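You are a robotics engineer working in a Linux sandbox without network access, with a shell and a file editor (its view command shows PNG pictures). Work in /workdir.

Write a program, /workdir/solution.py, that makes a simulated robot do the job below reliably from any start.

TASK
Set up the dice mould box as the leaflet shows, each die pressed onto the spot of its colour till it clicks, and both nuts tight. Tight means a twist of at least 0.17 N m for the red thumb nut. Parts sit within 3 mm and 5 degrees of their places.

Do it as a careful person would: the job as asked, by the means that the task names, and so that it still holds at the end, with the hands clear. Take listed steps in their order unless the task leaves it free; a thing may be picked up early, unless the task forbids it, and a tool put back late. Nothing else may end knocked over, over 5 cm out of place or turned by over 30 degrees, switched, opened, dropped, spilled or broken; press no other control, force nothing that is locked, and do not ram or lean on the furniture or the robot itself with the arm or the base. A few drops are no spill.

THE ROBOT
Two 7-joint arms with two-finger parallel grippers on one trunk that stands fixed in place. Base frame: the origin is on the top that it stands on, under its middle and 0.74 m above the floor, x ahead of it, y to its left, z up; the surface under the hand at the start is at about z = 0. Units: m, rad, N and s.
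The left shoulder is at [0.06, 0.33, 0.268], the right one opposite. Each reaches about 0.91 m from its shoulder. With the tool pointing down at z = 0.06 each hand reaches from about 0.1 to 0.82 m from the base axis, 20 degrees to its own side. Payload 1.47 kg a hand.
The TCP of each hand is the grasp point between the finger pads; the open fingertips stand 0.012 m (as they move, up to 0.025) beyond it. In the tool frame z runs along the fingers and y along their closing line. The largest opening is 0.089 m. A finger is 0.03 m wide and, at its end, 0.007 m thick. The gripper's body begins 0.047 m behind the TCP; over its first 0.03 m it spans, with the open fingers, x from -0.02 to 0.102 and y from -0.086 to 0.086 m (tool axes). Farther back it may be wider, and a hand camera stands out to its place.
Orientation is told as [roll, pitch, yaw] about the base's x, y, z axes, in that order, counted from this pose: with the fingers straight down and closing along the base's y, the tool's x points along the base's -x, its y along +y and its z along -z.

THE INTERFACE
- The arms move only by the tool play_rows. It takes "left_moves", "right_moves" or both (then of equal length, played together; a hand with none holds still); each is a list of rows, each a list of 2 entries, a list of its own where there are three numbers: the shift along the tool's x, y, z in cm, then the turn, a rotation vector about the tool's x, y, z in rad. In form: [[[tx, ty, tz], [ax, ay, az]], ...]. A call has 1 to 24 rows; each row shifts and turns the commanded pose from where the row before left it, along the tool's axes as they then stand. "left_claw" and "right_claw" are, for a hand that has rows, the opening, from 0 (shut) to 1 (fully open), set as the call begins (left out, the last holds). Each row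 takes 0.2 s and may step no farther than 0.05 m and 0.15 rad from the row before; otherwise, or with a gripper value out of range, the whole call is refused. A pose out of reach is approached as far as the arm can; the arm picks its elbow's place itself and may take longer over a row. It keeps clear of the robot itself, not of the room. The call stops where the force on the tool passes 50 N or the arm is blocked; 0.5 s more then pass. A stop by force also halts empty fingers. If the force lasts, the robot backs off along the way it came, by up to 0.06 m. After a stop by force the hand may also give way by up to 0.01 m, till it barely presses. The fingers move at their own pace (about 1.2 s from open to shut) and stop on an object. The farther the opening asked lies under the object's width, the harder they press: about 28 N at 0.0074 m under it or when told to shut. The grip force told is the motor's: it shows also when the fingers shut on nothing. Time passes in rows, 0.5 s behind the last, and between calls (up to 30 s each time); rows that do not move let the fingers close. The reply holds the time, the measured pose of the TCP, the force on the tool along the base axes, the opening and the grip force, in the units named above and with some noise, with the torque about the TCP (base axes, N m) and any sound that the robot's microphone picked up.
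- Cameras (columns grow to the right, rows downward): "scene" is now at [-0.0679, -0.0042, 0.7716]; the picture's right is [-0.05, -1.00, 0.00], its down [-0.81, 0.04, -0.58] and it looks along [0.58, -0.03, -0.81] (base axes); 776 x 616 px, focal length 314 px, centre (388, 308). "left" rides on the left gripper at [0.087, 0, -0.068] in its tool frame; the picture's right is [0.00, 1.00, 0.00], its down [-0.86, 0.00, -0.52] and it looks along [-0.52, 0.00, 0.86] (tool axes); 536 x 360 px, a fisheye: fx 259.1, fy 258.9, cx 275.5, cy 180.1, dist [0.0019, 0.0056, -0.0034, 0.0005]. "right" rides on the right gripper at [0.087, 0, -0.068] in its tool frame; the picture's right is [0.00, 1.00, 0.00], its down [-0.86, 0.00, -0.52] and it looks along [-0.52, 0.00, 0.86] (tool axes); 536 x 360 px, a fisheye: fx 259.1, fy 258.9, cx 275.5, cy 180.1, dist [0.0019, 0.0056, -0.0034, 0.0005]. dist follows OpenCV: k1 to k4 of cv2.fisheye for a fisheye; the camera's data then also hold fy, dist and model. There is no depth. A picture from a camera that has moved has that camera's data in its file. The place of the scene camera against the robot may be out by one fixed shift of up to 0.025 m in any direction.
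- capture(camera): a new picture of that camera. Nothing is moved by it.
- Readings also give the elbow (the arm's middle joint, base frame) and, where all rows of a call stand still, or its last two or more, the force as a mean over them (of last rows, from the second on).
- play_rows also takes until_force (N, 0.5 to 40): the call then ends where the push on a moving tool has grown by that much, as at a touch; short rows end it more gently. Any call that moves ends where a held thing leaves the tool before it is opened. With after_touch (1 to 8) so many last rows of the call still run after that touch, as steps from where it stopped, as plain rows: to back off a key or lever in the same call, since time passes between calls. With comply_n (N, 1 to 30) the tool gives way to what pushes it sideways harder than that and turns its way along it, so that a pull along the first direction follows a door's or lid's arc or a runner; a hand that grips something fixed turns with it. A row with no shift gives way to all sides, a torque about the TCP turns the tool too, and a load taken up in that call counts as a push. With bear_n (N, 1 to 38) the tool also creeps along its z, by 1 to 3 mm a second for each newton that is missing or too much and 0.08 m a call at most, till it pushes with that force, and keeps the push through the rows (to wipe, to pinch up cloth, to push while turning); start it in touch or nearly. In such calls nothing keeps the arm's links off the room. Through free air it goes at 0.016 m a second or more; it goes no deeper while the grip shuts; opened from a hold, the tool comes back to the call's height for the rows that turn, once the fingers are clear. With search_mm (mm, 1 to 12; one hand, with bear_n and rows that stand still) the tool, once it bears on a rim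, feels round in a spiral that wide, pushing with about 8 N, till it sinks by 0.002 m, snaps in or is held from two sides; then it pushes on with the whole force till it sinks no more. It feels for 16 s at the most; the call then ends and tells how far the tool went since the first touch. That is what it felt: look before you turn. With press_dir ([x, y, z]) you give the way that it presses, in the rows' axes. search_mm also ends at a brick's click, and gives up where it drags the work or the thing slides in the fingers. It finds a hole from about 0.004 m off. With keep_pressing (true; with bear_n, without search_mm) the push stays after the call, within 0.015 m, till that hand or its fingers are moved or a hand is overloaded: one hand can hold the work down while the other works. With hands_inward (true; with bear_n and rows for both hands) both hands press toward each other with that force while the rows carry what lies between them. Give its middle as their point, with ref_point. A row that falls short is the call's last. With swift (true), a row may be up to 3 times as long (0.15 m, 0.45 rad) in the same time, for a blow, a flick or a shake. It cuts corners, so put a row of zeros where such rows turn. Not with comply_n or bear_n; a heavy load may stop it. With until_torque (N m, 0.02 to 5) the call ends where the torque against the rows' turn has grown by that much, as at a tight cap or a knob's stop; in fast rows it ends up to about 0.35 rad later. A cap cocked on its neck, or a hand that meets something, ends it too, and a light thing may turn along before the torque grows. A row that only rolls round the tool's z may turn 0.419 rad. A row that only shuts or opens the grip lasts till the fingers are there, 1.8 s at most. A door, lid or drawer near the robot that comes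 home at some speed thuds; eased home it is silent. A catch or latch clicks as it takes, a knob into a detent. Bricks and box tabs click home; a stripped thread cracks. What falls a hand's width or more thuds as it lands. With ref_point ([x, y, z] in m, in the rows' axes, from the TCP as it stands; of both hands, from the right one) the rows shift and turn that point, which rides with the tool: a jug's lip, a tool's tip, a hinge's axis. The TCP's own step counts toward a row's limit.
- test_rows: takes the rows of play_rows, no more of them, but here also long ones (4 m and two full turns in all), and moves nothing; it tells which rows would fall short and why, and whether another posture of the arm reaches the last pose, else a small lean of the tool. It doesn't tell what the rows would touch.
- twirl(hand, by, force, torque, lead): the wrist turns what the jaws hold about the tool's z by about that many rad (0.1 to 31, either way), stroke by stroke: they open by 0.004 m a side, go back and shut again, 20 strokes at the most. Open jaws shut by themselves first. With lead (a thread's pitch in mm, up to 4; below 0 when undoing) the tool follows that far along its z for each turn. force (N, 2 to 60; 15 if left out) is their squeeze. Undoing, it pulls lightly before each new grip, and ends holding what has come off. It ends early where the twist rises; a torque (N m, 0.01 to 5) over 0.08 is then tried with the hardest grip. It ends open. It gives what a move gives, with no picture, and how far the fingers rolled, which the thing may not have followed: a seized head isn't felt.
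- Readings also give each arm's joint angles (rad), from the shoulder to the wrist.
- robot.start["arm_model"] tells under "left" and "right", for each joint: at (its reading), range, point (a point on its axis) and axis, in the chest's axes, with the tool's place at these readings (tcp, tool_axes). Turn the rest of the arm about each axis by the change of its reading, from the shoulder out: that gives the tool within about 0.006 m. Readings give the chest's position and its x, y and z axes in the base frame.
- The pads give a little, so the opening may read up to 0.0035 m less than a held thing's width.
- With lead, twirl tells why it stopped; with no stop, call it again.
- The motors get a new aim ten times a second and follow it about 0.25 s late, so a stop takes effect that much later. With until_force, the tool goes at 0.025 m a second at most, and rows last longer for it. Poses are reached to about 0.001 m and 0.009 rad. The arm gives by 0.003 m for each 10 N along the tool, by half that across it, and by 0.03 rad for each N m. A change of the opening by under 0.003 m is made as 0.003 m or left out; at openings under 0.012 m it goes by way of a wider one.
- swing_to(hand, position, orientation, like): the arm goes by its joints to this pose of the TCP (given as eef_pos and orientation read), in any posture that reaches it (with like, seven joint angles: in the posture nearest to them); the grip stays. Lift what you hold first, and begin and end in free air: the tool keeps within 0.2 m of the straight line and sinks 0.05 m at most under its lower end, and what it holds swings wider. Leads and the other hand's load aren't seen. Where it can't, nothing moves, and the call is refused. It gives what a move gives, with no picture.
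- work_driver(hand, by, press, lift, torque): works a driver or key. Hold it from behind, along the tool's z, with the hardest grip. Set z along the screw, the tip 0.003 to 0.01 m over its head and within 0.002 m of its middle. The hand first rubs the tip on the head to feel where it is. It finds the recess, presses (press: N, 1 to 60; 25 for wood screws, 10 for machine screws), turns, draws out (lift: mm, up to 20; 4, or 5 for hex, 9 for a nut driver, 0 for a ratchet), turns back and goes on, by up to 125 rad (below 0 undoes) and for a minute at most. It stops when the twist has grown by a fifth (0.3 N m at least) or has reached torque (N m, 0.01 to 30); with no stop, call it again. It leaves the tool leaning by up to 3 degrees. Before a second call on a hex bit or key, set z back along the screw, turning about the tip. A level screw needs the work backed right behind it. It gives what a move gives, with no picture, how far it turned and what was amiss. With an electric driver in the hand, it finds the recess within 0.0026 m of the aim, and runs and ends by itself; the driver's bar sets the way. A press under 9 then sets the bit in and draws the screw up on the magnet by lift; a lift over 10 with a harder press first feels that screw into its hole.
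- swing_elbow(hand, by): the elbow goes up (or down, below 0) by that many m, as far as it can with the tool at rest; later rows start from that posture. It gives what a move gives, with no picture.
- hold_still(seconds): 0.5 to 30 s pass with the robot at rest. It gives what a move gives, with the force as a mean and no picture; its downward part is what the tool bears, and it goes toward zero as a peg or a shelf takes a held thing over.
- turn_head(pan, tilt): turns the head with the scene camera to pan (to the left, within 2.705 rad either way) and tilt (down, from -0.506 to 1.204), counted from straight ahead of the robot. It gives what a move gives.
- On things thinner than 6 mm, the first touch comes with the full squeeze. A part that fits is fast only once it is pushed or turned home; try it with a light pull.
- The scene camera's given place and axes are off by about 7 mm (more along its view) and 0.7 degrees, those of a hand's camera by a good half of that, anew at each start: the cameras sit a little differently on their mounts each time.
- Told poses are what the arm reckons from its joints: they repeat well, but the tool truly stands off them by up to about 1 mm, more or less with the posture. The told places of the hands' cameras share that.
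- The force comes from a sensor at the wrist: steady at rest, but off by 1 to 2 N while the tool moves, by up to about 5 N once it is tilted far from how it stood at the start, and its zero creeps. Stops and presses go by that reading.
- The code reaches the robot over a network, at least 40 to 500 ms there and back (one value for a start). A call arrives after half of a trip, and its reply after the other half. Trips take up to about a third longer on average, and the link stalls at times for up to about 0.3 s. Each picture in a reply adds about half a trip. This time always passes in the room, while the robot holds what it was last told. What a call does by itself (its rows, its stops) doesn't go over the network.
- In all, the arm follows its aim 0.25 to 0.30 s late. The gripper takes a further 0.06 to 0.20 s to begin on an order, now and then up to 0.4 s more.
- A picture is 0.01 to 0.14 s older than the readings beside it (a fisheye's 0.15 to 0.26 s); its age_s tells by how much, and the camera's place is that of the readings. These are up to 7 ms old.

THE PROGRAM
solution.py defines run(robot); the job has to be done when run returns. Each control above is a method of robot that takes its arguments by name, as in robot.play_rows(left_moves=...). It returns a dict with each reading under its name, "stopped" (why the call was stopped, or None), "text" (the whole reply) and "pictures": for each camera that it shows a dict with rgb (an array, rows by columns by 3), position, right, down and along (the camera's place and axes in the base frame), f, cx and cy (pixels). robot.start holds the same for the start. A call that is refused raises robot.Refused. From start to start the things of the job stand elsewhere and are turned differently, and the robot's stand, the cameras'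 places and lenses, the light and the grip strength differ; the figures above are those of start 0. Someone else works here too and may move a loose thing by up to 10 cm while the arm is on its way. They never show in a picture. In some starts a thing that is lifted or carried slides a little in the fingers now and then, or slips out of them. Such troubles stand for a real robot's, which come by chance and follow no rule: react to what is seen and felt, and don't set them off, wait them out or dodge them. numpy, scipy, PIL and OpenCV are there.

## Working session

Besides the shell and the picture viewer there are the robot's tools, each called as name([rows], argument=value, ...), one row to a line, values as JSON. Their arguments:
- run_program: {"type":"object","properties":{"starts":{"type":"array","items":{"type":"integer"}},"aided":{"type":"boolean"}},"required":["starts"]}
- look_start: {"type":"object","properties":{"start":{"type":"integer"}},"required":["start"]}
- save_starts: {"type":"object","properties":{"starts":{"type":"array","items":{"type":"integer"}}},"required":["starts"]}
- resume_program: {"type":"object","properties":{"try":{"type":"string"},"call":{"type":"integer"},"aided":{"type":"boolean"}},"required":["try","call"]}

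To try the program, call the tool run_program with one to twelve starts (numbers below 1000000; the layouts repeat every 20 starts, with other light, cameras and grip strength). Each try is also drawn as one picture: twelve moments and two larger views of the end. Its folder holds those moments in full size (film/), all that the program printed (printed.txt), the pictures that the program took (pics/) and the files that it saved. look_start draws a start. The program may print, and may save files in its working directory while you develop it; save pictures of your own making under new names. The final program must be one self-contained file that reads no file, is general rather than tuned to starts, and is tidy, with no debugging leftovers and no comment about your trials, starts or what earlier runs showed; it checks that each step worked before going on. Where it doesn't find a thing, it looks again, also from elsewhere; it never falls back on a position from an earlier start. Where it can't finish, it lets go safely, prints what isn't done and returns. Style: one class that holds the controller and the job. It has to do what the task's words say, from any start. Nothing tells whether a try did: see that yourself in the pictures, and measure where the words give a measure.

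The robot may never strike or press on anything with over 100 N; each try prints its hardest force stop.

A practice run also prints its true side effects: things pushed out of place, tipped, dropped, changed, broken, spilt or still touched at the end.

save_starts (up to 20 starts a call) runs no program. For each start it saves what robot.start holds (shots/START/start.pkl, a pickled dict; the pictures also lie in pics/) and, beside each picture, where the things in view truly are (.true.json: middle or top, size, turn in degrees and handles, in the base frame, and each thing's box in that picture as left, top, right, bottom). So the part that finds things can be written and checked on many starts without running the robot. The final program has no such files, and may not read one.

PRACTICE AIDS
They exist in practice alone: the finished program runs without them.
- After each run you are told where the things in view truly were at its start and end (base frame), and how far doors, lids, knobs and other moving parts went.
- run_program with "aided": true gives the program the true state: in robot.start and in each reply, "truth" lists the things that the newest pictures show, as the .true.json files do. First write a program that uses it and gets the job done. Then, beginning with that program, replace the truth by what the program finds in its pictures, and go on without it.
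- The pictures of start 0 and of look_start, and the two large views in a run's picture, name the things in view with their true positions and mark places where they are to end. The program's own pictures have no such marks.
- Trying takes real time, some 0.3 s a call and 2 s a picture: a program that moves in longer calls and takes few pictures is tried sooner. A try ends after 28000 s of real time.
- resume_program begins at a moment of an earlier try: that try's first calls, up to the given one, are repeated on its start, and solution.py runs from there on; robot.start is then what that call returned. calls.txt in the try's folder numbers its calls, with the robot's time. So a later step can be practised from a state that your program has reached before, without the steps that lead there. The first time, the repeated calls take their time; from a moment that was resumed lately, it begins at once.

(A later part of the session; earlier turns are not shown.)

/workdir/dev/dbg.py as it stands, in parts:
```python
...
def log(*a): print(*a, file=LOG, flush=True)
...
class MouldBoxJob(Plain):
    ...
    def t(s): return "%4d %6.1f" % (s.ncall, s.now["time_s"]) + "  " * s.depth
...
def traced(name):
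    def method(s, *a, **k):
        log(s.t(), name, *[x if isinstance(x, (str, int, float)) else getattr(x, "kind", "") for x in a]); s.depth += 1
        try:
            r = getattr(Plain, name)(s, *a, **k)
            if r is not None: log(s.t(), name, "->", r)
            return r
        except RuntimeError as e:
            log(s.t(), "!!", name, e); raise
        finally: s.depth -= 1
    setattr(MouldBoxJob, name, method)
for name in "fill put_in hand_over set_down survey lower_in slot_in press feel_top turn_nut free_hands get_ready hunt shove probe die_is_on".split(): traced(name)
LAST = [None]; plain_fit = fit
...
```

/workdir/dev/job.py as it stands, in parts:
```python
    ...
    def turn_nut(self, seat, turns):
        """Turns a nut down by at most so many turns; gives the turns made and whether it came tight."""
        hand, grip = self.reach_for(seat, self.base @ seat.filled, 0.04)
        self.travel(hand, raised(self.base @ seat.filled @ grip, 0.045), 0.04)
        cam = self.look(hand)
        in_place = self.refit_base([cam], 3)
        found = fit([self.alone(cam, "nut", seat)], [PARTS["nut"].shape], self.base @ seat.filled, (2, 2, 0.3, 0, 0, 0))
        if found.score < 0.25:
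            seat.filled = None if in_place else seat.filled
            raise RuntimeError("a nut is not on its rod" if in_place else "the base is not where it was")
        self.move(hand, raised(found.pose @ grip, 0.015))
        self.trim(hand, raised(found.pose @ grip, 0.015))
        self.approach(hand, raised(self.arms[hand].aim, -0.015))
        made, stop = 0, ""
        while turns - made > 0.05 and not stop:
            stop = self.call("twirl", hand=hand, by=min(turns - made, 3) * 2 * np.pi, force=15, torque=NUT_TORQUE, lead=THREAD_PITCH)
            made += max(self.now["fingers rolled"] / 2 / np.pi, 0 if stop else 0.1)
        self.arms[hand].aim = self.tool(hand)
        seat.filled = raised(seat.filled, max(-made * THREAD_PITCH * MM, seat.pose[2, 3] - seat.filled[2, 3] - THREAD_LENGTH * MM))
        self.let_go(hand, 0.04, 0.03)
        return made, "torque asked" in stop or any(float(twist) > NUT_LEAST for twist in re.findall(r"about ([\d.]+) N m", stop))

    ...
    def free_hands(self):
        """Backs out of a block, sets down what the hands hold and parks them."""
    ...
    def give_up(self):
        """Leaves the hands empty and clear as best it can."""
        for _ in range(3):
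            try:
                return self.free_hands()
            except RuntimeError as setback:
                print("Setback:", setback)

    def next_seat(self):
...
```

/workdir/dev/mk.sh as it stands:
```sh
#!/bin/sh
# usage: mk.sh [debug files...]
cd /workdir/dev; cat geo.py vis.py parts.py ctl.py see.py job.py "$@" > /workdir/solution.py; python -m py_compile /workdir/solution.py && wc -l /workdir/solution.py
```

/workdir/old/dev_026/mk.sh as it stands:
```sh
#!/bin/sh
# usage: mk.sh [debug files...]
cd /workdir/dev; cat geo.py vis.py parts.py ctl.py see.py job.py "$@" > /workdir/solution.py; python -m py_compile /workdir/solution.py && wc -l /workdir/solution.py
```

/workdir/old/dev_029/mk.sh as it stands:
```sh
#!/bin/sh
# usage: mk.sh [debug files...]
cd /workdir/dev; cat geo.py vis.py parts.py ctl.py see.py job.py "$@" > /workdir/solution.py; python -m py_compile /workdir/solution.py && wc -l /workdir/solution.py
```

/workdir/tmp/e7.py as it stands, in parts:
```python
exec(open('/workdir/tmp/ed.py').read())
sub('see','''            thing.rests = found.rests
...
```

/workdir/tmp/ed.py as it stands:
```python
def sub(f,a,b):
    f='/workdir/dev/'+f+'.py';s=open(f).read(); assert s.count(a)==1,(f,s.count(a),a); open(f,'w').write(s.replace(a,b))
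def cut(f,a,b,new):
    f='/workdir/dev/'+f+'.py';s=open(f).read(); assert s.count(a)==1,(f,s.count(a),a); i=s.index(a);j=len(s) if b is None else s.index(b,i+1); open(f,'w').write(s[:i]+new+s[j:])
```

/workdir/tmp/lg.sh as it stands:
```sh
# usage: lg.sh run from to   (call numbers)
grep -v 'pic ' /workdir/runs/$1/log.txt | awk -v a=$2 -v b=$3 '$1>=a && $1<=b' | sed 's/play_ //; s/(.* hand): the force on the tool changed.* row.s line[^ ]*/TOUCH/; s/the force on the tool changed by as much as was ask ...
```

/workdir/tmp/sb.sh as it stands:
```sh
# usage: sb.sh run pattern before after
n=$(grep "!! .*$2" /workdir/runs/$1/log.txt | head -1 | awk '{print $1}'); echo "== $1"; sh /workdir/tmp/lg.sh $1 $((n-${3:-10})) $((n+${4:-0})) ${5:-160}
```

run_program(starts=[89,90,92,93,94,95], aided=true)

```text
start 89: the program ran to its end; ended at 1642 s after 825 calls; force stops 0; side effects: none; picture: runs/038_start89/film.png
truly, at the start (base frame, m): mould base middle [0.575, -0.031, 0.044], turned 87.0 degrees; grooved post middle [0.431, 0.034, 0.029], turned -149.0 degrees; grooved post middle [0.604, 0.142, 0.029], turned -176.0 degrees; grooved post middle [0.269, 0.277, 0.029], turned 18.0 degrees; grooved post middle [0.475, -0.009, 0.029], turned 101.0 degrees; long acrylic wall middle [0.471, 0.243, 0.03], turned 84.0 degrees; long acrylic wall middle [0.527, 0.237, 0.03], turned 84.0 degrees; short acrylic wall middle [0.485, 0.377, 0.03], turned 84.0 degrees; short acrylic wall middle [0.54, 0.371, 0.03], turned 84.0 degrees; clamp frame middle [0.471, -0.394, 0.005], turned 177.0 degrees; red four-sided die middle [0.535, -0.533, 0.006], turned -120.0 degrees; orange six-sided die middle [0.479, -0.203, 0.01], turned 132.0 degrees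; yellow eight-sided die middle [0.549, -0.208, 0.009], turned 24.0 degrees; green ten-sided die middle [0.424, -0.51, 0.01], turned -17.0 degrees; pink percentile die middle [0.397, -0.116, 0.01], turned -64.0 degrees; blue twelve-sided die middle [0.332, -0.001, 0.01], turned -151.0 degrees
truly, at the end (base frame, m): mould base middle [0.571, -0.029, 0.044], turned 87.0 degrees; grooved post middle [0.53, 0.048, 0.036], turned -93.0 degrees; grooved post middle [0.522, -0.102, 0.035], turned 177.0 degrees; grooved post middle [0.612, -0.107, 0.035], turned -3.0 degrees; grooved post middle [0.621, 0.043, 0.035], turned 87.0 degrees; long acrylic wall middle [0.527, -0.027, 0.039], turned -93.0 degrees; long acrylic wall middle [0.617, -0.033, 0.039], turned 87.0 degrees; short acrylic wall middle [0.567, -0.105, 0.039], turned -3.0 degrees; short acrylic wall middle [0.576, 0.045, 0.039], turned 177.0 degrees; clamp frame middle [0.572, -0.03, 0.069], turned -93.0 degrees; red four-sided die middle [0.552, -0.077, 0.03], turned -142.0 degrees; orange six-sided die middle [0.553, -0.044, 0.035], turned 37.0 degrees; yellow eight-sided die middle [0.554, -0.012, 0.033], turned 113.0 degrees; green ten-sided die middle [0.556, 0.02, 0.033], turned -147.0 degrees; pink percentile die middle [0.586, -0.064, 0.033], turned 171.0 degrees; blue twelve-sided die middle [0.587, -0.03, 0.033], turned 92.0 degrees
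Done.
t=1642 calls=825 pics=85 cpu=69 mem=377

start 90: the program ran to its end; ended at 1863 s after 850 calls; force stops 0; side effects: none; picture: runs/038_start90/film.png
truly, at the start (base frame, m): mould base middle [0.513, -0.025, 0.044], turned 86.0 degrees; grooved post middle [0.632, 0.48, 0.029], turned 66.0 degrees; grooved post middle [0.365, 0.475, 0.029], turned -120.0 degrees; grooved post middle [0.587, 0.225, 0.029], turned 88.0 degrees; grooved post middle [0.647, 0.044, 0.029], turned -47.0 degrees; long acrylic wall middle [0.454, 0.246, 0.03], turned 91.0 degrees; long acrylic wall middle [0.51, 0.246, 0.03], turned 91.0 degrees; short acrylic wall middle [0.452, 0.381, 0.03], turned 91.0 degrees; short acrylic wall middle [0.508, 0.381, 0.03], turned 91.0 degrees; clamp frame middle [0.254, -0.3, 0.005], turned -167.0 degrees; red four-sided die middle [0.356, -0.098, 0.006], turned 83.0 degrees; orange six-sided die middle [0.599, -0.218, 0.01], turned -162.0 degrees; yellow eight-sided die middle [0.351, 0.014, 0.009], turned -56.0 degrees; green ten-sided die middle [0.624, -0.427, 0.01], turned 76.0 degrees; pink percentile die middle [0.318, -0.044, 0.01], turned -95.0 degrees; blue twelve-sided die middle [0.622, -0.026, 0.01], turned 40.0 degrees
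truly, at the end (base frame, m): mould base middle [0.508, -0.027, 0.044], turned 88.0 degrees; grooved post middle [0.551, -0.103, 0.035], turned -2.0 degrees; grooved post middle [0.466, 0.05, 0.035], turned 178.0 degrees; grooved post middle [0.556, 0.047, 0.036], turned 88.0 degrees; grooved post middle [0.461, -0.1, 0.035], turned -2.0 degrees; long acrylic wall middle [0.553, -0.029, 0.039], turned 88.0 degrees; long acrylic wall middle [0.463, -0.026, 0.039], turned 88.0 degrees; short acrylic wall middle [0.506, -0.102, 0.039], turned -2.0 degrees; short acrylic wall middle [0.511, 0.048, 0.039], turned 178.0 degrees; clamp frame middle [0.508, -0.027, 0.069], turned -92.0 degrees; red four-sided die middle [0.49, -0.073, 0.03], turned -84.0 degrees; orange six-sided die middle [0.489, -0.042, 0.035], turned 101.0 degrees; yellow eight-sided die middle [0.49, -0.01, 0.033], turned -155.0 degrees; green ten-sided die middle [0.492, 0.022, 0.033], turned -144.0 degrees; pink percentile die middle [0.523, -0.061, 0.033], turned -129.0 degrees; blue twelve-sided die middle [0.524, -0.027, 0.033], turned 90.0 degrees
Done.
t=1863 calls=850 pics=88 cpu=64 mem=376

start 92: the program ran to its end; ended at 1606 s after 810 calls; force stops 0; side effects: none; picture: runs/038_start92/film.png
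truly, at the start (base frame, m): mould base middle [0.436, 0.062, 0.044], turned 1.0 degrees; grooved post middle [0.598, 0.275, 0.029], turned -43.0 degrees; grooved post middle [0.574, -0.071, 0.029], turned 48.0 degrees; grooved post middle [0.659, 0.107, 0.029], turned 176.0 degrees; grooved post middle [0.575, 0.352, 0.029], turned 139.0 degrees; long acrylic wall middle [0.452, 0.238, 0.03], turned 100.0 degrees; long acrylic wall middle [0.507, 0.248, 0.03], turned 100.0 degrees; short acrylic wall middle [0.429, 0.371, 0.03], turned 100.0 degrees; short acrylic wall middle [0.484, 0.381, 0.03], turned 100.0 degrees; clamp frame middle [0.46, -0.184, 0.005], turned -86.0 degrees; red four-sided die middle [0.645, -0.065, 0.006], turned -30.0 degrees; orange six-sided die middle [0.593, 0.173, 0.01], turned 66.0 degrees; yellow eight-sided die middle [0.353, -0.271, 0.009], turned -24.0 degrees; green ten-sided die middle [0.642, -0.223, 0.01], turned 36.0 degrees; pink percentile die middle [0.677, -0.332, 0.01], turned 15.0 degrees; blue twelve-sided die middle [0.596, -0.402, 0.01], turned 43.0 degrees
truly, at the end (base frame, m): mould base middle [0.432, 0.065, 0.044], turned 0.0 degrees; grooved post middle [0.507, 0.111, 0.035], turned 0.0 degrees; grooved post middle [0.358, 0.02, 0.035], turned 91.0 degrees; grooved post middle [0.357, 0.11, 0.035], turned -179.0 degrees; grooved post middle [0.508, 0.021, 0.036], turned 90.0 degrees; long acrylic wall middle [0.433, 0.11, 0.039], turned 0.0 degrees; long acrylic wall middle [0.433, 0.021, 0.039], turned -179.0 degrees; short acrylic wall middle [0.508, 0.066, 0.039], turned 90.0 degrees; short acrylic wall middle [0.357, 0.064, 0.039], turned 90.0 degrees; clamp frame middle [0.433, 0.065, 0.069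], turned 0.0 degrees; orange six-sided die middle [0.416, 0.083, 0.035], turned 11.0 degrees; yellow eight-sided die middle [0.448, 0.083, 0.033], turned -63.0 degrees; green ten-sided die middle [0.48, 0.084, 0.033], turned -159.0 degrees; pink percentile die middle [0.398, 0.049, 0.033], turned -115.0 degrees; blue twelve-sided die middle [0.432, 0.049, 0.033], turned -174.0 degrees; purple twenty-sided die middle [0.466, 0.05, 0.034], turned 126.0 degrees
Done.
t=1606 calls=810 pics=87 cpu=65 mem=376

start 93: the program ran to its end; ended at 1699 s after 876 calls; force stops 0; side effects: none; picture: runs/038_start93/film.png
truly, at the start (base frame, m): mould base middle [0.535, 0.074, 0.044], turned 88.0 degrees; grooved post middle [0.287, 0.279, 0.029], turned 136.0 degrees; grooved post middle [0.604, 0.416, 0.029], turned -36.0 degrees; grooved post middle [0.645, 0.081, 0.029], turned -84.0 degrees; grooved post middle [0.619, 0.581, 0.029], turned 154.0 degrees; long acrylic wall middle [0.382, 0.375, 0.03], turned 92.0 degrees; long acrylic wall middle [0.438, 0.377, 0.03], turned 92.0 degrees; short acrylic wall middle [0.378, 0.51, 0.03], turned 92.0 degrees; short acrylic wall middle [0.434, 0.512, 0.03], turned 92.0 degrees; clamp frame middle [0.398, -0.228, 0.005], turned 90.0 degrees; red four-sided die middle [0.651, -0.329, 0.006], turned -115.0 degrees; orange six-sided die middle [0.639, -0.096, 0.01], turned 142.0 degrees; yellow eight-sided die middle [0.528, -0.258, 0.009], turned 115.0 degrees; green ten-sided die middle [0.491, -0.108, 0.01], turned -77.0 degrees; pink percentile die middle [0.592, -0.257, 0.01], turned 131.0 degrees; blue twelve-sided die middle [0.405, -0.051, 0.01], turned -142.0 degrees
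truly, at the end (base frame, m): mould base middle [0.526, 0.077, 0.044], turned 90.0 degrees; grooved post middle [0.482, 0.001, 0.035], turned -180.0 degrees; grooved post middle [0.481, 0.151, 0.036], turned -1.0 degrees; grooved post middle [0.572, 0.002, 0.035], turned -90.0 degrees; grooved post middle [0.571, 0.152, 0.035], turned -180.0 degrees; long acrylic wall middle [0.571, 0.077, 0.039], turned 90.0 degrees; long acrylic wall middle [0.482, 0.077, 0.039], turned -90.0 degrees; short acrylic wall middle [0.527, 0.001, 0.039], turned 1.0 degrees; short acrylic wall middle [0.527, 0.151, 0.039], turned -180.0 degrees; clamp frame middle [0.527, 0.077, 0.069], turned -90.0 degrees; red four-sided die middle [0.509, 0.027, 0.03], turned 161.0 degrees; orange six-sided die middle [0.508, 0.061, 0.035], turned 57.0 degrees; yellow eight-sided die middle [0.508, 0.093, 0.033], turned -138.0 degrees; green ten-sided die middle [0.508, 0.125, 0.033], turned -172.0 degrees; pink percentile die middle [0.542, 0.043, 0.033], turned 142.0 degrees; blue twelve-sided die middle [0.542, 0.077, 0.033], turned 79.0 degrees
Setback: no post part is in reach
Done.
t=1699 calls=876 pics=95 cpu=61 mem=375

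start 94: the program ran to its end; ended at 1863 s after 892 calls; force stops 0; side effects: none; picture: runs/038_start94/film.png
truly, at the start (base frame, m): mould base middle [0.495, 0.087, 0.044], turned -120.0 degrees; grooved post middle [0.649, 0.404, 0.029], turned -160.0 degrees; grooved post middle [0.394, 0.272, 0.029], turned 149.0 degrees; grooved post middle [0.609, 0.261, 0.029], turned 52.0 degrees; grooved post middle [0.338, 0.36, 0.029], turned 179.0 degrees; long acrylic wall middle [0.452, 0.35, 0.03], turned 90.0 degrees; long acrylic wall middle [0.508, 0.35, 0.03], turned 90.0 degrees; short acrylic wall middle [0.452, 0.485, 0.03], turned 90.0 degrees; short acrylic wall middle [0.508, 0.485, 0.03], turned 90.0 degrees; clamp frame middle [0.43, -0.19, 0.005], turned 90.0 degrees; red four-sided die middle [0.548, -0.368, 0.006], turned -43.0 degrees; orange six-sided die middle [0.653, -0.024, 0.01], turned 10.0 degrees; yellow eight-sided die middle [0.54, -0.099, 0.009], turned 29.0 degrees; green ten-sided die middle [0.621, -0.203, 0.01], turned 172.0 degrees; pink percentile die middle [0.646, 0.061, 0.01], turned 107.0 degrees; blue twelve-sided die middle [0.348, -0.129, 0.01], turned -179.0 degrees
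truly, at the end (base frame, m): mould base middle [0.491, 0.089, 0.044], turned -120.0 degrees; grooved post middle [0.489, 0.176, 0.035], turned 151.0 degrees; grooved post middle [0.494, 0.001, 0.035], turned 151.0 degrees; grooved post middle [0.415, 0.045, 0.036], turned 60.0 degrees; grooved post middle [0.567, 0.131, 0.035], turned 151.0 degrees; long acrylic wall middle [0.453, 0.111, 0.039], turned 61.0 degrees; long acrylic wall middle [0.531, 0.066, 0.039], turned -120.0 degrees; short acrylic wall middle [0.455, 0.023, 0.039], turned -30.0 degrees; short acrylic wall middle [0.529, 0.154, 0.039], turned 150.0 degrees; clamp frame middle [0.491, 0.089, 0.069], turned -120.0 degrees; red four-sided die middle [0.529, 0.121, 0.03], turned 68.0 degrees; orange six-sided die middle [0.515, 0.094, 0.035], turned -109.0 degrees; yellow eight-sided die middle [0.499, 0.066, 0.033], turned 177.0 degrees; green ten-sided die middle [0.483, 0.038, 0.033], turned -172.0 degrees; pink percentile die middle [0.494, 0.126, 0.033], turned 159.0 degrees; blue twelve-sided die middle [0.477, 0.097, 0.033], turned -115.0 degrees
Setback: stopped in row 6 (right hand): the held thing left the tool; the commanded pose is now the measured one
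Setback: stopped in row 3 (right hand): the held thing left the tool; the commanded pose is now the measured one
Done.
t=1863 calls=892 pics=96 cpu=68 mem=376

start 95: the program ran to its end; ended at 1709 s after 910 calls; force stops 0; side effects: none; picture: runs/038_start95/film.png
truly, at the start (base frame, m): mould base middle [0.5, 0.0, 0.044], turned 90.0 degrees; grooved post middle [0.63, -0.055, 0.029], turned 47.0 degrees; grooved post middle [0.254, 0.365, 0.029], turned 123.0 degrees; grooved post middle [0.592, 0.324, 0.029], turned -85.0 degrees; grooved post middle [0.361, 0.084, 0.029], turned 57.0 degrees; long acrylic wall middle [0.441, 0.269, 0.03], turned 90.0 degrees; long acrylic wall middle [0.497, 0.268, 0.03], turned 90.0 degrees; short acrylic wall middle [0.442, 0.404, 0.03], turned 90.0 degrees; short acrylic wall middle [0.498, 0.403, 0.03], turned 90.0 degrees; clamp frame middle [0.372, -0.334, 0.005], turned -166.0 degrees; red four-sided die middle [0.368, -0.125, 0.006], turned 13.0 degrees; orange six-sided die middle [0.629, 0.058, 0.01], turned 106.0 degrees; yellow eight-sided die middle [0.62, -0.39, 0.009], turned 61.0 degrees; green ten-sided die middle [0.597, -0.267, 0.01], turned 152.0 degrees; pink percentile die middle [0.663, -0.149, 0.01], turned 5.0 degrees; blue twelve-sided die middle [0.599, -0.171, 0.01], turned 113.0 degrees
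truly, at the end (base frame, m): mould base middle [0.498, 0.001, 0.044], turned 90.0 degrees; grooved post middle [0.544, 0.075, 0.036], turned 90.0 degrees; grooved post middle [0.543, -0.074, 0.035], turned 0.0 degrees; grooved post middle [0.452, -0.074, 0.035], turned 180.0 degrees; grooved post middle [0.453, 0.076, 0.035], turned 89.0 degrees; long acrylic wall middle [0.453, 0.0, 0.039], turned -90.0 degrees; long acrylic wall middle [0.543, 0.0, 0.039], turned 90.0 degrees; short acrylic wall middle [0.498, -0.074, 0.039], turned 0.0 degrees; short acrylic wall middle [0.5, 0.076, 0.039], turned 180.0 degrees; clamp frame middle [0.499, 0.002, 0.069], turned -90.0 degrees; red four-sided die middle [0.481, -0.047, 0.03], turned -140.0 degrees; orange six-sided die middle [0.48, -0.015, 0.035], turned 84.0 degrees; yellow eight-sided die middle [0.48, 0.017, 0.033], turned -154.0 degrees; green ten-sided die middle [0.481, 0.049, 0.033], turned -142.0 degrees; pink percentile die middle [0.514, -0.033, 0.033], turned 164.0 degrees; blue twelve-sided die middle [0.514, 0.001, 0.033], turned 36.0 degrees
Setback: the frame part is not where it was
Done.
t=1709 calls=910 pics=98 cpu=77 mem=378
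```

```bash
cd /workdir; grep "stock" runs/038_start93/log.txt | cut -c1-700; sh tmp/sb.sh 038_start93 "no post" 6 70 | grep -v " \. "; sh tmp/sb.sh 038_start95 "frame part" 8 70 | grep -v " \. "; grep "stock" runs/038_start95/log.txt | cut -c1-200; grep -B6 "!! .*left the tool" runs/038_start94/log.txt | cut -c1-170 | head -40
```

```text
 104  126.0     stock frame [ 399 -229    6] 0.76 z1.0 | long wall [381 377  29] 0.65 z1.0 | long wall [437 378  29] 0.44 z1.0 | short wall [377 510  29] 0.89 z1.0 | short wall [434 511  29] 0.64 z1.0 | post [619 581  28] 0.67 z1.0 | post [287 278  28] 0.64 z1.0 | post [603 417  28] 0.52 z1.0 | post [644  82  28] 0.19 z1.0 | nut [323 366   7] 0.87 z1.0 | nut [397 166   7] 0.78 z1.0 | red [ 652 -329    9] 0.64 z-0.0 | orange [638 -96  11] 0.66 z0.1 | yellow [ 529 -259    8] 0.74 z-0.0 | green [ 492 -109   10] 0.65 z0.0 | pink [ 593 -258   10] 0.35 z0.1 | blue [405 -52  10] 0.58 z0.1 | purple [ 577 -378   10] 0.75 z0.1
 573  894.6   stock frame [ 399 -229    6] 0.76 z1.0 | long wall [382 376  29] 0.67 z1.0 | long wall [437 378  29] 0.61 z1.0 | short wall [377 510  29] 0.88 z1.0 | short wall [434 512  29] 0.61 z1.0 | post [646  82  28] 0.65 z1.0 | nut [323 366   7] 0.89 z1.0 | nut [396 167   7] 0.86 z1.0
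== 038_start93
 518 834.6 lower_in -> True
 520 837.0 feel_top right post 0
 523 841.8 feel_top -> -0.000800000000000009
 524 842.9 fill post
 524 842.9 !! fill no post part is in reach
 524 842.9 free_hands
 529 852.0 survey post
 573 894.6 base True 0.76 [-0.5 1. 0. ] -2.0
 573 894.6 stock frame [ 399 -229 6] 0.76 z1.0 | long wall [382 376 29] 0.67 z1.0 | long wall [437 378 29] 0.61 z1.0 | short wall [377 510 29] 0.88 z1.0 | short
 573 894.6 fill post
 574 894.6 choose post left True 3.6 [646.3 81.8 63.2] open 36
 579 905.9 inspect post 0.79 [-1.5 -0.7 -0.1] truth [ 0.2 -0.1 0.9]
 580 905.9 choose post left True 2.9 [644.8 81.1 63.1] open 36
 583 913.0 put_in left post
 587 916.5 base True 0.73 [-0.4 -0.2 0. ] -1.0
 587 916.5 load post 1 True 0.82 [-0.5 0. 0. 2.5 -3.2 -0.1] truth [1.3 0.1 1. ]
 587 916.5 lower_in left 0.007
 591 930.0 lower_in -> True
 593 932.5 feel_top left post 0
== 038_start95
 715 1132.8 fill frame
 718 1137.8 choose frame right True 1.4 [ 384.1 -379.8 27. ] open 34
 723 1143.9 inspect frame 0.13 [ 14.3 -17.5 -0.4] truth [-45.8 84.1 0.1]
 723 1143.9 !! fill the frame part is not where it was
 723 1143.9 free_hands
 727 1150.1 survey frame
 772 1196.1 base True 0.61 [-0.1 -0.3 -0. ] -0.8
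 772 1196.1 stock frame [ 341 -268 5] 0.76 z1.0 | nut [367 -78 7] 0.92 z1.0 | nut [619 377 7] 0.84 z1.0
 772 1196.1 fill frame
 773 1196.1 choose frame right True 1.4 [ 352.2 -313.6 26.8] open 34
 778 1206.1 inspect frame 0.84 [-0.4 0.1 -0.2] truth [0.6 0.2 0.2]
 779 1206.1 choose frame right True 0.8 [ 351.8 -313.5 26.5] open 34
 782 1212.9 put_in right frame
 786 1218.7 base True 0.33 [-0.1 0.1 -0. ] 0.5
 786 1218.7 load frame 1 True 0.80 [ 0.2 -0.2 -0. 4.5 -4.5 0.5]|0.80 [ 0.2 -0.2 -0.1 4.8 -5.8 0.4]|0.80 [ 0.3 -0.1 -8.1 4.9 -5.4 0.6] truth [ 0.1 0.4 -0.1]
 786 1218.7 lower_in right 0.024
 790 1227.7 lower_in -> True
 104  126.7     stock frame [ 372 -335    5] 0.76 z1.0 | long wall [498 268  29] 0.74 z1.0 | long wall [441 269  29] 0.73 z1.0 | short wall [498 404  29] 0.85 z1.0 | short wall [442 404  29] 0.74 z1.0
 772 1196.1   stock frame [ 341 -268    5] 0.76 z1.0 | nut [367 -78   7] 0.92 z1.0 | nut [619 377   7] 0.84 z1.0
 469  827.4       . play_ r 2  [496.3 124.8  72.2] F [ 1.  -0.1  5.9] w8.8    
 470  828.7       . play_ r 2  [496.4 124.7  72. ] F [ 0.8  0.3 12. ] w9.2    
 471  830.0       . play_ r 2  [496.2 124.5  71.8] F [ 1.5  0.6 16.4] w9.2    
 472  831.3       . play_ r 2  [495.8 124.3  71.1] F [-0.6 -1.1 23.7] w9.5    
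 473  833.1       . play_ r 2  [496.  124.6  70.1] F [ 2.6  2.1 26.6] w10.0  snap  
 474  836.4       . play_ r 6  [496.9 125.   75.3] F [ 0.1 -1.1  3.2] w0.0 stopped in row 6 (right hand): the held thing left the tool; the commanded pose is now the meas
 474  836.4       !! press stopped in row 6 (right hand): the held thing left the tool; the commanded pose is now the measured one
 474  836.4     !! put_in stopped in row 6 (right hand): the held thing left the tool; the commanded pose is now the measured one
 474  836.4   !! fill stopped in row 6 (right hand): the held thing left the tool; the commanded pose is now the measured one
 474  836.4 free_hands
 476  838.1   . play_ r 4  [496.  124.9 103.2] F [ 0.6 -0.3  0.4] w8.0 stopped in row 3 (right hand): the held thing left the tool; the commanded pose is now the measured
 476  838.1   !! free_hands stopped in row 3 (right hand): the held thing left the tool; the commanded pose is now the measured one
```

```bash
cd /workdir && python - <<'E'
exec(open('/workdir/tmp/ed.py').read())
sub('job',"""            except RuntimeError as setback:
                print("Setback:", setback)
                troubled = True""","""            except Exception as setback:
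                print("Setback:", setback)
                troubled = True""")
sub('job',"""                return self.free_hands()
            except RuntimeError as setback:""","""                return self.free_hands()
            except Exception as setback:""")
sub('job','self.now["fingers rolled"] / 2','self.now.get("fingers rolled", 0) / 2')
sub('dbg','''        except RuntimeError as e:
            log(s.t(), "!!", name, e); raise
''','''        except RuntimeError as e:
            log(s.t(), "!!", name, e); raise
        except Exception:
            log(s.t(), "!! CRASH", traceback.format_exc()); print("CRASH"); raise
''')
E
sh dev/mk.sh dbg.py; du -sh runs; df -h /workdir | tail -1
```

```text
1951 /workdir/solution.py
3.3G	runs
/dev/vda        252G  4.8G   77G   6% /
```

run_program(starts=[96,97,98,100,101,102], aided=true)

```text
start 96: the program ran to its end; ended at 1714 s after 911 calls; force stops 0; side effects: none; picture: runs/039_start96/film.png
truly, at the start (base frame, m): mould base middle [0.529, -0.044, 0.044], turned -7.0 degrees; grooved post middle [0.404, 0.154, 0.029], turned -103.0 degrees; grooved post middle [0.322, 0.041, 0.029], turned 41.0 degrees; grooved post middle [0.579, 0.311, 0.029], turned 15.0 degrees; grooved post middle [0.362, 0.307, 0.029], turned 31.0 degrees; long acrylic wall middle [0.452, 0.2, 0.03], turned 90.0 degrees; long acrylic wall middle [0.508, 0.2, 0.03], turned 90.0 degrees; short acrylic wall middle [0.452, 0.335, 0.03], turned 90.0 degrees; short acrylic wall middle [0.508, 0.335, 0.03], turned 90.0 degrees; clamp frame middle [0.45, -0.274, 0.005], turned 96.0 degrees; red four-sided die middle [0.479, -0.434, 0.006], turned 179.0 degrees; orange six-sided die middle [0.602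, -0.352, 0.01], turned 54.0 degrees; yellow eight-sided die middle [0.657, -0.377, 0.009], turned -165.0 degrees; green ten-sided die middle [0.582, -0.169, 0.01], turned -7.0 degrees; pink percentile die middle [0.614, -0.489, 0.01], turned 144.0 degrees; blue twelve-sided die middle [0.335, -0.108, 0.01], turned 118.0 degrees
truly, at the end (base frame, m): mould base middle [0.524, -0.042, 0.044], turned -6.0 degrees; grooved post middle [0.595, -0.095, 0.035], turned -6.0 degrees; grooved post middle [0.603, -0.005, 0.036], turned -5.0 degrees; grooved post middle [0.454, 0.01, 0.035], turned -6.0 degrees; grooved post middle [0.445, -0.08, 0.035], turned -6.0 degrees; long acrylic wall middle [0.529, 0.002, 0.039], turned 174.0 degrees; long acrylic wall middle [0.521, -0.087, 0.039], turned 174.0 degrees; short acrylic wall middle [0.45, -0.036, 0.039], turned 85.0 degrees; short acrylic wall middle [0.599, -0.05, 0.039], turned 84.0 degrees; clamp frame middle [0.525, -0.043, 0.069], turned 174.0 degrees; red four-sided die middle [0.477, -0.018, 0.03], turned 3.0 degrees; orange six-sided die middle [0.51, -0.023, 0.035], turned 126.0 degrees; yellow eight-sided die middle [0.542, -0.026, 0.033], turned -69.0 degrees; green ten-sided die middle [0.574, -0.029, 0.033], turned -163.0 degrees; pink percentile die middle [0.489, -0.055, 0.033], turned -163.0 degrees; blue twelve-sided die middle [0.523, -0.058, 0.033], turned 119.0 degrees
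Setback: the fingers met something
Done.
t=1714 calls=911 pics=98 cpu=76 mem=378

start 97: the program ran to its end; ended at 1566 s after 868 calls; force stops 0; side effects: none; picture: runs/039_start97/film.png
truly, at the start (base frame, m): mould base middle [0.497, 0.005, 0.044], turned 79.0 degrees; grooved post middle [0.377, 0.023, 0.029], turned -118.0 degrees; grooved post middle [0.408, 0.2, 0.029], turned 59.0 degrees; grooved post middle [0.634, 0.294, 0.029], turned -67.0 degrees; grooved post middle [0.417, 0.381, 0.029], turned -149.0 degrees; long acrylic wall middle [0.504, 0.253, 0.03], turned 99.0 degrees; long acrylic wall middle [0.559, 0.261, 0.03], turned 99.0 degrees; short acrylic wall middle [0.483, 0.386, 0.03], turned 99.0 degrees; short acrylic wall middle [0.538, 0.395, 0.03], turned 99.0 degrees; clamp frame middle [0.357, -0.272, 0.005], turned -178.0 degrees; red four-sided die middle [0.667, -0.094, 0.006], turned 50.0 degrees; orange six-sided die middle [0.659, -0.277, 0.01], turned -2.0 degrees; yellow eight-sided die middle [0.586, -0.462, 0.009], turned -156.0 degrees; green ten-sided die middle [0.6, -0.3, 0.01], turned -30.0 degrees; pink percentile die middle [0.538, -0.333, 0.01], turned 60.0 degrees; blue twelve-sided die middle [0.539, -0.192, 0.01], turned -34.0 degrees
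truly, at the end (base frame, m): mould base middle [0.488, 0.007, 0.044], turned 79.0 degrees; grooved post middle [0.458, 0.089, 0.036], turned -11.0 degrees; grooved post middle [0.43, -0.058, 0.035], turned 79.0 degrees; grooved post middle [0.518, -0.075, 0.035], turned -101.0 degrees; grooved post middle [0.546, 0.072, 0.035], turned 169.0 degrees; long acrylic wall middle [0.444, 0.016, 0.039], turned 79.0 degrees; long acrylic wall middle [0.532, -0.001, 0.039], turned 79.0 degrees; short acrylic wall middle [0.502, 0.08, 0.039], turned 169.0 degrees; short acrylic wall middle [0.475, -0.067, 0.039], turned 169.0 degrees; clamp frame middle [0.488, 0.007, 0.069], turned -101.0 degrees; red four-sided die middle [0.461, -0.039, 0.03], turned 146.0 degrees; orange six-sided die middle [0.467, -0.005, 0.035], turned 33.0 degrees; yellow eight-sided die middle [0.473, 0.026, 0.033], turned -166.0 degrees; green ten-sided die middle [0.479, 0.057, 0.033], turned -156.0 degrees; pink percentile die middle [0.497, -0.029, 0.033], turned -154.0 degrees; blue twelve-sided die middle [0.504, 0.004, 0.033], turned 85.0 degrees
Done.
t=1566 calls=868 pics=88 cpu=64 mem=376

start 98: the program ran to its end; ended at 1615 s after 931 calls; force stops 0; side effects: none; picture: runs/039_start98/film.png
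truly, at the start (base frame, m): mould base middle [0.479, 0.205, 0.044], turned 157.0 degrees; grooved post middle [0.331, -0.017, 0.029], turned 85.0 degrees; grooved post middle [0.806, 0.388, 0.029], turned -164.0 degrees; grooved post middle [0.757, 0.396, 0.029], turned -40.0 degrees; grooved post middle [0.582, 0.602, 0.029], turned 45.0 degrees; long acrylic wall middle [0.602, 0.449, 0.03], turned 38.0 degrees; long acrylic wall middle [0.637, 0.405, 0.03], turned 38.0 degrees; short acrylic wall middle [0.708, 0.533, 0.03], turned 38.0 degrees; short acrylic wall middle [0.743, 0.489, 0.03], turned 38.0 degrees; clamp frame middle [0.231, 0.076, 0.005], turned 34.0 degrees; red four-sided die middle [0.149, -0.117, 0.006], turned -109.0 degrees; orange six-sided die middle [0.39, 0.376, 0.01], turned -96.0 degrees; yellow eight-sided die middle [0.292, -0.09, 0.009], turned 91.0 degrees; green ten-sided die middle [0.104, 0.233, 0.01], turned -145.0 degrees; pink percentile die middle [0.041, 0.166, 0.01], turned 110.0 degrees; blue twelve-sided die middle [0.132, -0.229, 0.01], turned 102.0 degrees
truly, at the end (base frame, m): mould base middle [0.478, 0.201, 0.044], turned 158.0 degrees; grooved post middle [0.424, 0.27, 0.036], turned 68.0 degrees; grooved post middle [0.564, 0.215, 0.035], turned 158.0 degrees; grooved post middle [0.391, 0.187, 0.035], turned -112.0 degrees; grooved post middle [0.531, 0.132, 0.035], turned 68.0 degrees; long acrylic wall middle [0.495, 0.243, 0.039], turned -22.0 degrees; long acrylic wall middle [0.461, 0.159, 0.039], turned -22.0 degrees; short acrylic wall middle [0.547, 0.172, 0.039], turned 68.0 degrees; short acrylic wall middle [0.407, 0.228, 0.039], turned 69.0 degrees; clamp frame middle [0.478, 0.201,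 0.069], turned -22.0 degrees; orange six-sided die middle [0.486, 0.178, 0.035], turned -11.0 degrees; yellow eight-sided die middle [0.456, 0.19, 0.033], turned -84.0 degrees; green ten-sided die middle [0.426, 0.202, 0.033], turned -142.0 degrees; pink percentile die middle [0.515, 0.203, 0.033], turned -146.0 degrees; blue twelve-sided die middle [0.484, 0.216, 0.033], turned 41.0 degrees; purple twenty-sided die middle [0.452, 0.228, 0.034], turned 87.0 degrees
Setback: stopped in row 19 (right hand): the held thing left the tool; the commanded pose is now the measured one
Done.
t=1615 calls=931 pics=101 cpu=83 mem=377

start 100: the program ran to its end; ended at 1605 s after 937 calls; force stops 0; side effects: none; picture: runs/039_start100/film.png
truly, at the start (base frame, m): mould base middle [0.526, 0.01, 0.044], turned -150.0 degrees; grooved post middle [0.364, 0.166, 0.029], turned 78.0 degrees; grooved post middle [0.596, 0.255, 0.029], turned -12.0 degrees; grooved post middle [0.338, 0.214, 0.029], turned 29.0 degrees; grooved post middle [0.541, 0.184, 0.029], turned -93.0 degrees; long acrylic wall middle [0.433, 0.275, 0.03], turned 89.0 degrees; long acrylic wall middle [0.489, 0.274, 0.03], turned 89.0 degrees; short acrylic wall middle [0.436, 0.41, 0.03], turned 89.0 degrees; short acrylic wall middle [0.492, 0.409, 0.03], turned 89.0 degrees; clamp frame middle [0.435, -0.3, 0.005], turned 88.0 degrees; red four-sided die middle [0.336, -0.128, 0.006], turned 6.0 degrees; orange six-sided die middle [0.613, -0.339, 0.01], turned -174.0 degrees; yellow eight-sided die middle [0.528, -0.232, 0.009], turned 177.0 degrees; green ten-sided die middle [0.664, -0.368, 0.01], turned -130.0 degrees; pink percentile die middle [0.552, -0.325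, 0.01], turned -15.0 degrees; blue twelve-sided die middle [0.566, -0.173, 0.01], turned 177.0 degrees
truly, at the end (base frame, m): mould base middle [0.524, 0.011, 0.044], turned -150.0 degrees; grooved post middle [0.482, -0.065, 0.035], turned 30.0 degrees; grooved post middle [0.567, 0.088, 0.035], turned -60.0 degrees; grooved post middle [0.612, 0.01, 0.035], turned 29.0 degrees; grooved post middle [0.437, 0.013, 0.036], turned -150.0 degrees; long acrylic wall middle [0.502, 0.05, 0.039], turned 30.0 degrees; long acrylic wall middle [0.546, -0.028, 0.039], turned -150.0 degrees; short acrylic wall middle [0.59, 0.049, 0.039], turned 120.0 degrees; short acrylic wall middle [0.46, -0.027, 0.039], turned -60.0 degrees; clamp frame middle [0.524, 0.011, 0.069], turned -150.0 degrees; red four-sided die middle [0.574, 0.021, 0.03], turned -26.0 degrees; orange six-sided die middle [0.547, 0.004, 0.035], turned -153.0 degrees; yellow eight-sided die middle [0.519, -0.012, 0.033], turned -50.0 degrees; green ten-sided die middle [0.491, -0.028, 0.033], turned -101.0 degrees; pink percentile die middle [0.546, 0.042, 0.033], turned -81.0 degrees; blue twelve-sided die middle [0.516, 0.025, 0.033], turned 153.0 degrees
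Setback: stopped in row 5 (left hand): the held thing left the tool; the commanded pose is now the measured one
Setback: stopped in row 3 (left hand): the held thing left the tool; the commanded pose is now the measured one
Setback: the purple part is not where it was
Done.
t=1605 calls=937 pics=108 cpu=79 mem=373

start 101: the program ran to its end; ended at 1719 s after 996 calls; force stops 0; side effects: none; picture: runs/039_start101/film.png
truly, at the start (base frame, m): mould base middle [0.456, -0.003, 0.044], turned 47.0 degrees; grooved post middle [0.328, 0.182, 0.029], turned 74.0 degrees; grooved post middle [0.648, 0.069, 0.029], turned 74.0 degrees; grooved post middle [0.603, 0.364, 0.029], turned 127.0 degrees; grooved post middle [0.572, 0.255, 0.029], turned 137.0 degrees; long acrylic wall middle [0.416, 0.263, 0.03], turned 87.0 degrees; long acrylic wall middle [0.472, 0.26, 0.03], turned 87.0 degrees; short acrylic wall middle [0.424, 0.398, 0.03], turned 87.0 degrees; short acrylic wall middle [0.48, 0.395, 0.03], turned 87.0 degrees; clamp frame middle [0.437, -0.215, 0.005], turned -179.0 degrees; red four-sided die middle [0.621, -0.231, 0.006], turned -33.0 degrees; orange six-sided die middle [0.597, -0.3, 0.01], turned -123.0 degrees; yellow eight-sided die middle [0.523, -0.359, 0.009], turned 45.0 degrees; green ten-sided die middle [0.499, -0.506, 0.01], turned -154.0 degrees; pink percentile die middle [0.427, -0.446, 0.01], turned -82.0 degrees; blue twelve-sided die middle [0.643, -0.143, 0.01], turned 124.0 degrees
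truly, at the end (base frame, m): mould base middle [0.449, 0.001, 0.044], turned 45.0 degrees; grooved post middle [0.428, -0.084, 0.035], turned 135.0 degrees; grooved post middle [0.534, 0.021, 0.036], turned 45.0 degrees; grooved post middle [0.471, 0.085, 0.035], turned 45.0 degrees; grooved post middle [0.364, -0.02, 0.035], turned 135.0 degrees; long acrylic wall middle [0.418, 0.032, 0.039], turned 44.0 degrees; long acrylic wall middle [0.481, -0.031, 0.039], turned -136.0 degrees; short acrylic wall middle [0.395, -0.052, 0.039], turned 134.0 degrees; short acrylic wall middle [0.503, 0.053, 0.039], turned -45.0 degrees; clamp frame middle [0.45, 0.0, 0.069], turned -135.0 degrees; red four-sided die middle [0.401, -0.022, 0.03], turned 111.0 degrees; orange six-sided die middle [0.425, 0.002, 0.035], turned -138.0 degrees; yellow eight-sided die middle [0.448, 0.025, 0.033], turned -33.0 degrees; green ten-sided die middle [0.471, 0.047, 0.033], turned -150.0 degrees; pink percentile die middle [0.436, -0.035, 0.033], turned 145.0 degrees; blue twelve-sided die middle [0.46, -0.011, 0.033], turned 161.0 degrees
Setback: the red part sits askew in the fingers
Setback: stopped in row 5 (left hand): the held thing left the tool; the commanded pose is now the measured one
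Done.
t=1719 calls=996 pics=118 cpu=85 mem=377

start 102: the program ran to its end; ended at 1580 s after 877 calls; force stops 0; side effects: none; picture: runs/039_start102/film.png
truly, at the start (base frame, m): mould base middle [0.496, -0.063, 0.044], turned 91.0 degrees; grooved post middle [0.56, -0.264, 0.029], turned -177.0 degrees; grooved post middle [0.601, 0.204, 0.029], turned 7.0 degrees; grooved post middle [0.328, 0.24, 0.029], turned -8.0 degrees; grooved post middle [0.615, -0.003, 0.029], turned 78.0 degrees; long acrylic wall middle [0.445, 0.194, 0.03], turned 89.0 degrees; long acrylic wall middle [0.501, 0.193, 0.03], turned 89.0 degrees; short acrylic wall middle [0.447, 0.329, 0.03], turned 89.0 degrees; short acrylic wall middle [0.503, 0.328, 0.03], turned 89.0 degrees; clamp frame middle [0.415, -0.357, 0.005], turned 88.0 degrees; red four-sided die middle [0.571, -0.438, 0.006], turned 96.0 degrees; orange six-sided die middle [0.619, -0.527, 0.01], turned 57.0 degrees; yellow eight-sided die middle [0.638, -0.12, 0.009], turned -31.0 degrees; green ten-sided die middle [0.628, 0.059, 0.01], turned 57.0 degrees; pink percentile die middle [0.513, -0.255, 0.01], turned -54.0 degrees; blue twelve-sided die middle [0.613, -0.299, 0.01], turned -118.0 degrees
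truly, at the end (base frame, m): mould base middle [0.492, -0.062, 0.044], turned 92.0 degrees; grooved post middle [0.539, -0.136, 0.036], turned -179.0 degrees; grooved post middle [0.536, 0.014, 0.036], turned 2.0 degrees; grooved post middle [0.449, -0.138, 0.035], turned -88.0 degrees; grooved post middle [0.445, 0.012, 0.035], turned 91.0 degrees; long acrylic wall middle [0.447, -0.064, 0.039], turned -88.0 degrees; long acrylic wall middle [0.538, -0.061, 0.039], turned 92.0 degrees; short acrylic wall middle [0.495, -0.137, 0.039], turned 2.0 degrees; short acrylic wall middle [0.491, 0.013, 0.039], turned -178.0 degrees; clamp frame middle [0.493, -0.062, 0.069], turned -89.0 degrees; red four-sided die middle [0.477, -0.111, 0.03], turned -137.0 degrees; orange six-sided die middle [0.475, -0.078, 0.035], turned 46.0 degrees; yellow eight-sided die middle [0.474, -0.046, 0.033], turned -152.0 degrees; green ten-sided die middle [0.473, -0.014, 0.033], turned -156.0 degrees; pink percentile die middle [0.509, -0.095, 0.033], turned 174.0 degrees; blue twelve-sided die middle [0.508, -0.061, 0.033], turned 98.0 degrees
Done.
t=1580 calls=877 pics=88 cpu=72 mem=376
```

```bash
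cd /workdir; for r in 039_start98 039_start100 039_start101; do echo "== $r"; grep -m1 -B8 "!! .*left the tool" runs/$r/log.txt | sed 's/  */ /g' | cut -c1-140; done; sh tmp/sb.sh 039_start101 "askew" 16 0 | cut -c1-200; sh tmp/sb.sh 039_start96 "fingers met" 10 0; grep -c CRASH runs/039*/log.txt
```

```text
== 039_start98
 110 131.2 pic 23 right
 110 131.2 inspect green 0.86 [-0.4 0.7 -0.2] truth [-0. 0.4 -0.3]
 111 131.2 choose green right False 11.3 [114.3 226. 28.9] open 52
 112 132.7 . play_ r 1 _claw=0.59 [126.5 220.9 66.1] F [ 0.6 -0.1 0.3] w51.5 
 113 135.9 . play_ r 13 force=5 [113.9 226. 28.8] F [ 0.4 -0.4 0.3] w51.5 
 114 137.5 . play_ r 1 _claw=0 [114.1 225.7 29.1] F [ 0.5 -0.4 0.4] w36.5 
 114 137.5 set_down right
 116 143.7 . play_ r 19 [430.6 87.8 50.4] F [0.6 0.1 0.2] w0.0 stopped in row 19 (right hand): the held thing left the tool; the commanded p
 116 143.7 !! set_down stopped in row 19 (right hand): the held thing left the tool; the commanded pose is now the measured one
== 039_start100
 148 191.6 feel_top -> -0.0005972563172129269
 148 191.6 press left 38
 149 192.6 . play_ l 2 [492.9 -29.5 72.2] F [1. 0.2 6. ] w9.1 
 150 193.6 . play_ l 2 [493.3 -29.6 71.7] F [ 0.6 -0.3 11.5] w9.1 
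 151 194.6 . play_ l 2 [493.4 -29.7 71.4] F [ 0.1 -0.3 17.3] w9.5 
 152 195.6 . play_ l 2 [493.4 -29.8 71.3] F [ 0.9 -0.5 22.1] w9.5 
 153 197.1 . play_ l 2 [493.6 -29.9 70.2] F [ 1.5 -1.7 25.6] w9.9 snap 
 154 199.2 . play_ l 5 [494. -30.1 70.1] F [-1. 1.4 2.6] w11.8 stopped in row 5 (left hand): the held thing left the tool; the commanded pos
 154 199.2 !! press stopped in row 5 (left hand): the held thing left the tool; the commanded pose is now the measured one
== 039_start101
 566 803.7 pic 72 left
 566 803.7 inspect post 0.75 [-0.1 -0.1 -0.3] truth [ 0.5 -0.5 1. ]
 567 803.7 choose post left True 0.6 [647.5 69.5 62.9] open 36
 568 804.9 . play_ l 1 _claw=0.41 [648.2 69.2 102.5] F [ 0.3 0. -0.2] w36.0 
 569 808.1 . play_ l 13 force=5 [648.1 69.3 62.7] F [ 0.4 -0.3 -0.4] w36.0 
 570 809.6 . play_ l 1 _claw=0 [648.1 69.3 62.5] F [ 0.5 -0.2 -0.3] w20.1 
 570 809.6 put_in left post
 572 811.7 . play_ l 24 [643.3 77. 120.3] F [ 0.1 -0.2 -0.5] w0.0 stopped in row 5 (left hand): the held thing left the tool; the commanded 
 572 811.7 !! put_in stopped in row 5 (left hand): the held thing left the tool; the commanded pose is now the measured one
== 039_start101
 277 375.5 . r 1 _claw=0.34 [ 540. -123.9 74.1] F [ 0.2 0.1 -0.7] w29.7 
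 278 376.9 . r 4 [ 539.9 -163.7 108.6] F [ 0.1 -0.1 0. ] w29.7 
 280 382.5 . r 24 [ 329. -498.6 317.5] F [ 0.1 0.1 -0.1] w29.7 q-1.1,-0.6,0.3,2.3,0.3,1.5
 281 383.9 . r 4 [ 305.4 -535.6 340.7] F [ 0.1 0. -0.3] w29.7 
 282 385.3 . swing r 0 [ 305.4 -535.5 339.9] F [ 0. -0.2 -0.2] w29.7 q-0.7,-0.5,-0.0,2.2,-0.0,1.5
 282 385.3 put_in left red
 284 391.2 . l 24 [409.7 -24.8 107.4] F [ 0.2 -0.1 0.3] w17.2 q0.7,0.3,0.1,2.1,-0.0,0.8
 286 392.5 base True 0.97 [ 0.3 0.1 -0. ] -0.8
 286 392.5 load red 1 False 0.14 [ -1.8 0.1 -0. 21.7 -24.1 -24.9] truth [ 5.6 -3.5 3.2]
 287 396.1 . swing r 0 [ 378. -291.3 359.9] F [-0.1 -0.2 -0.1] w29.7 q0.1,-0.5,0.0,2.1,0.0,1.5
 289 398.1 . r 6 _claw=0.67 [ 479.9 -192.3 207.5] F [ 0. 0.1 -0.2] w59.7 
 293 403.1 . r 11 [ 305.9 -535.2 339.2] F [-0.1 0. -0.2] w59.7 
 293 403.1 side 1 base 0.87 [-0.1 -1.2 -0.7 -1.6 0.5 0.4] cpu 1.1
 293 403.1 load red 2 False 0.23 [ -1.8 -0.1 -0.4 44.2 -2.7 -30.5]|0.22 [ -2.6 -0.2 -0. 42.4 22.4 -32. ]|0.18 [ 0.7 -0.2 -6.3 -2.3 -63.7 19.2] truth [ 5.7 -3.5 
 293 403.1 !! put_in the red part sits askew in the fingers
 293 403.1 !! fill the red part sits askew in the fingers
 293 403.1 free_hands
== 039_start96
 373 567.5 . l 1 [557.8 -62.4 88.7] F [-0.4 0.9 0.4] w18.0 
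 374 568.6 . l 2 [558. -62.4 119.2] F [-0.4 0.8 0.4] w18.0 
 374 568.6 fill blue
 375 568.6 choose blue left False 12.1 [ 316.1 -117.4 26.1] open 34
 377 574.6 . l 21 _claw=0.38 [ 316.4 -116.3 76.9] F [-0.3 1.2 0.7] w33.1 q1.1,0.4,-0.1,2.1,0.0,0.7
 379 575.8 inspect blue 0.82 [ 1.5 -0.1 -0. ] truth [ 0.2 -0.2 0.5]
 380 575.8 choose blue left False 8.1 [ 317.5 -117.3 26.5] open 34
 381 577.9 . l 1 _claw=0.38 [ 317.6 -116.1 67.2] F [-0.3 1.5 0.6] w33.1 
 382 581.0 . l 13 force=5 [ 318.7 -116.1 36.2] F [0. 1.3 0.4] w33.1 row 12 (left hand): TOUCH
 383 582.1 . l 2 [ 316.8 -115.9 66.2] F [-0.1 1.1 0.3] w33.1 
 383 582.1 !! fill the fingers met something
 383 582.1 free_hands
runs/039_start100/log.txt:0
runs/039_start101/log.txt:0
runs/039_start102/log.txt:0
runs/039_start96/log.txt:0
runs/039_start97/log.txt:0
runs/039_start98/log.txt:0
```

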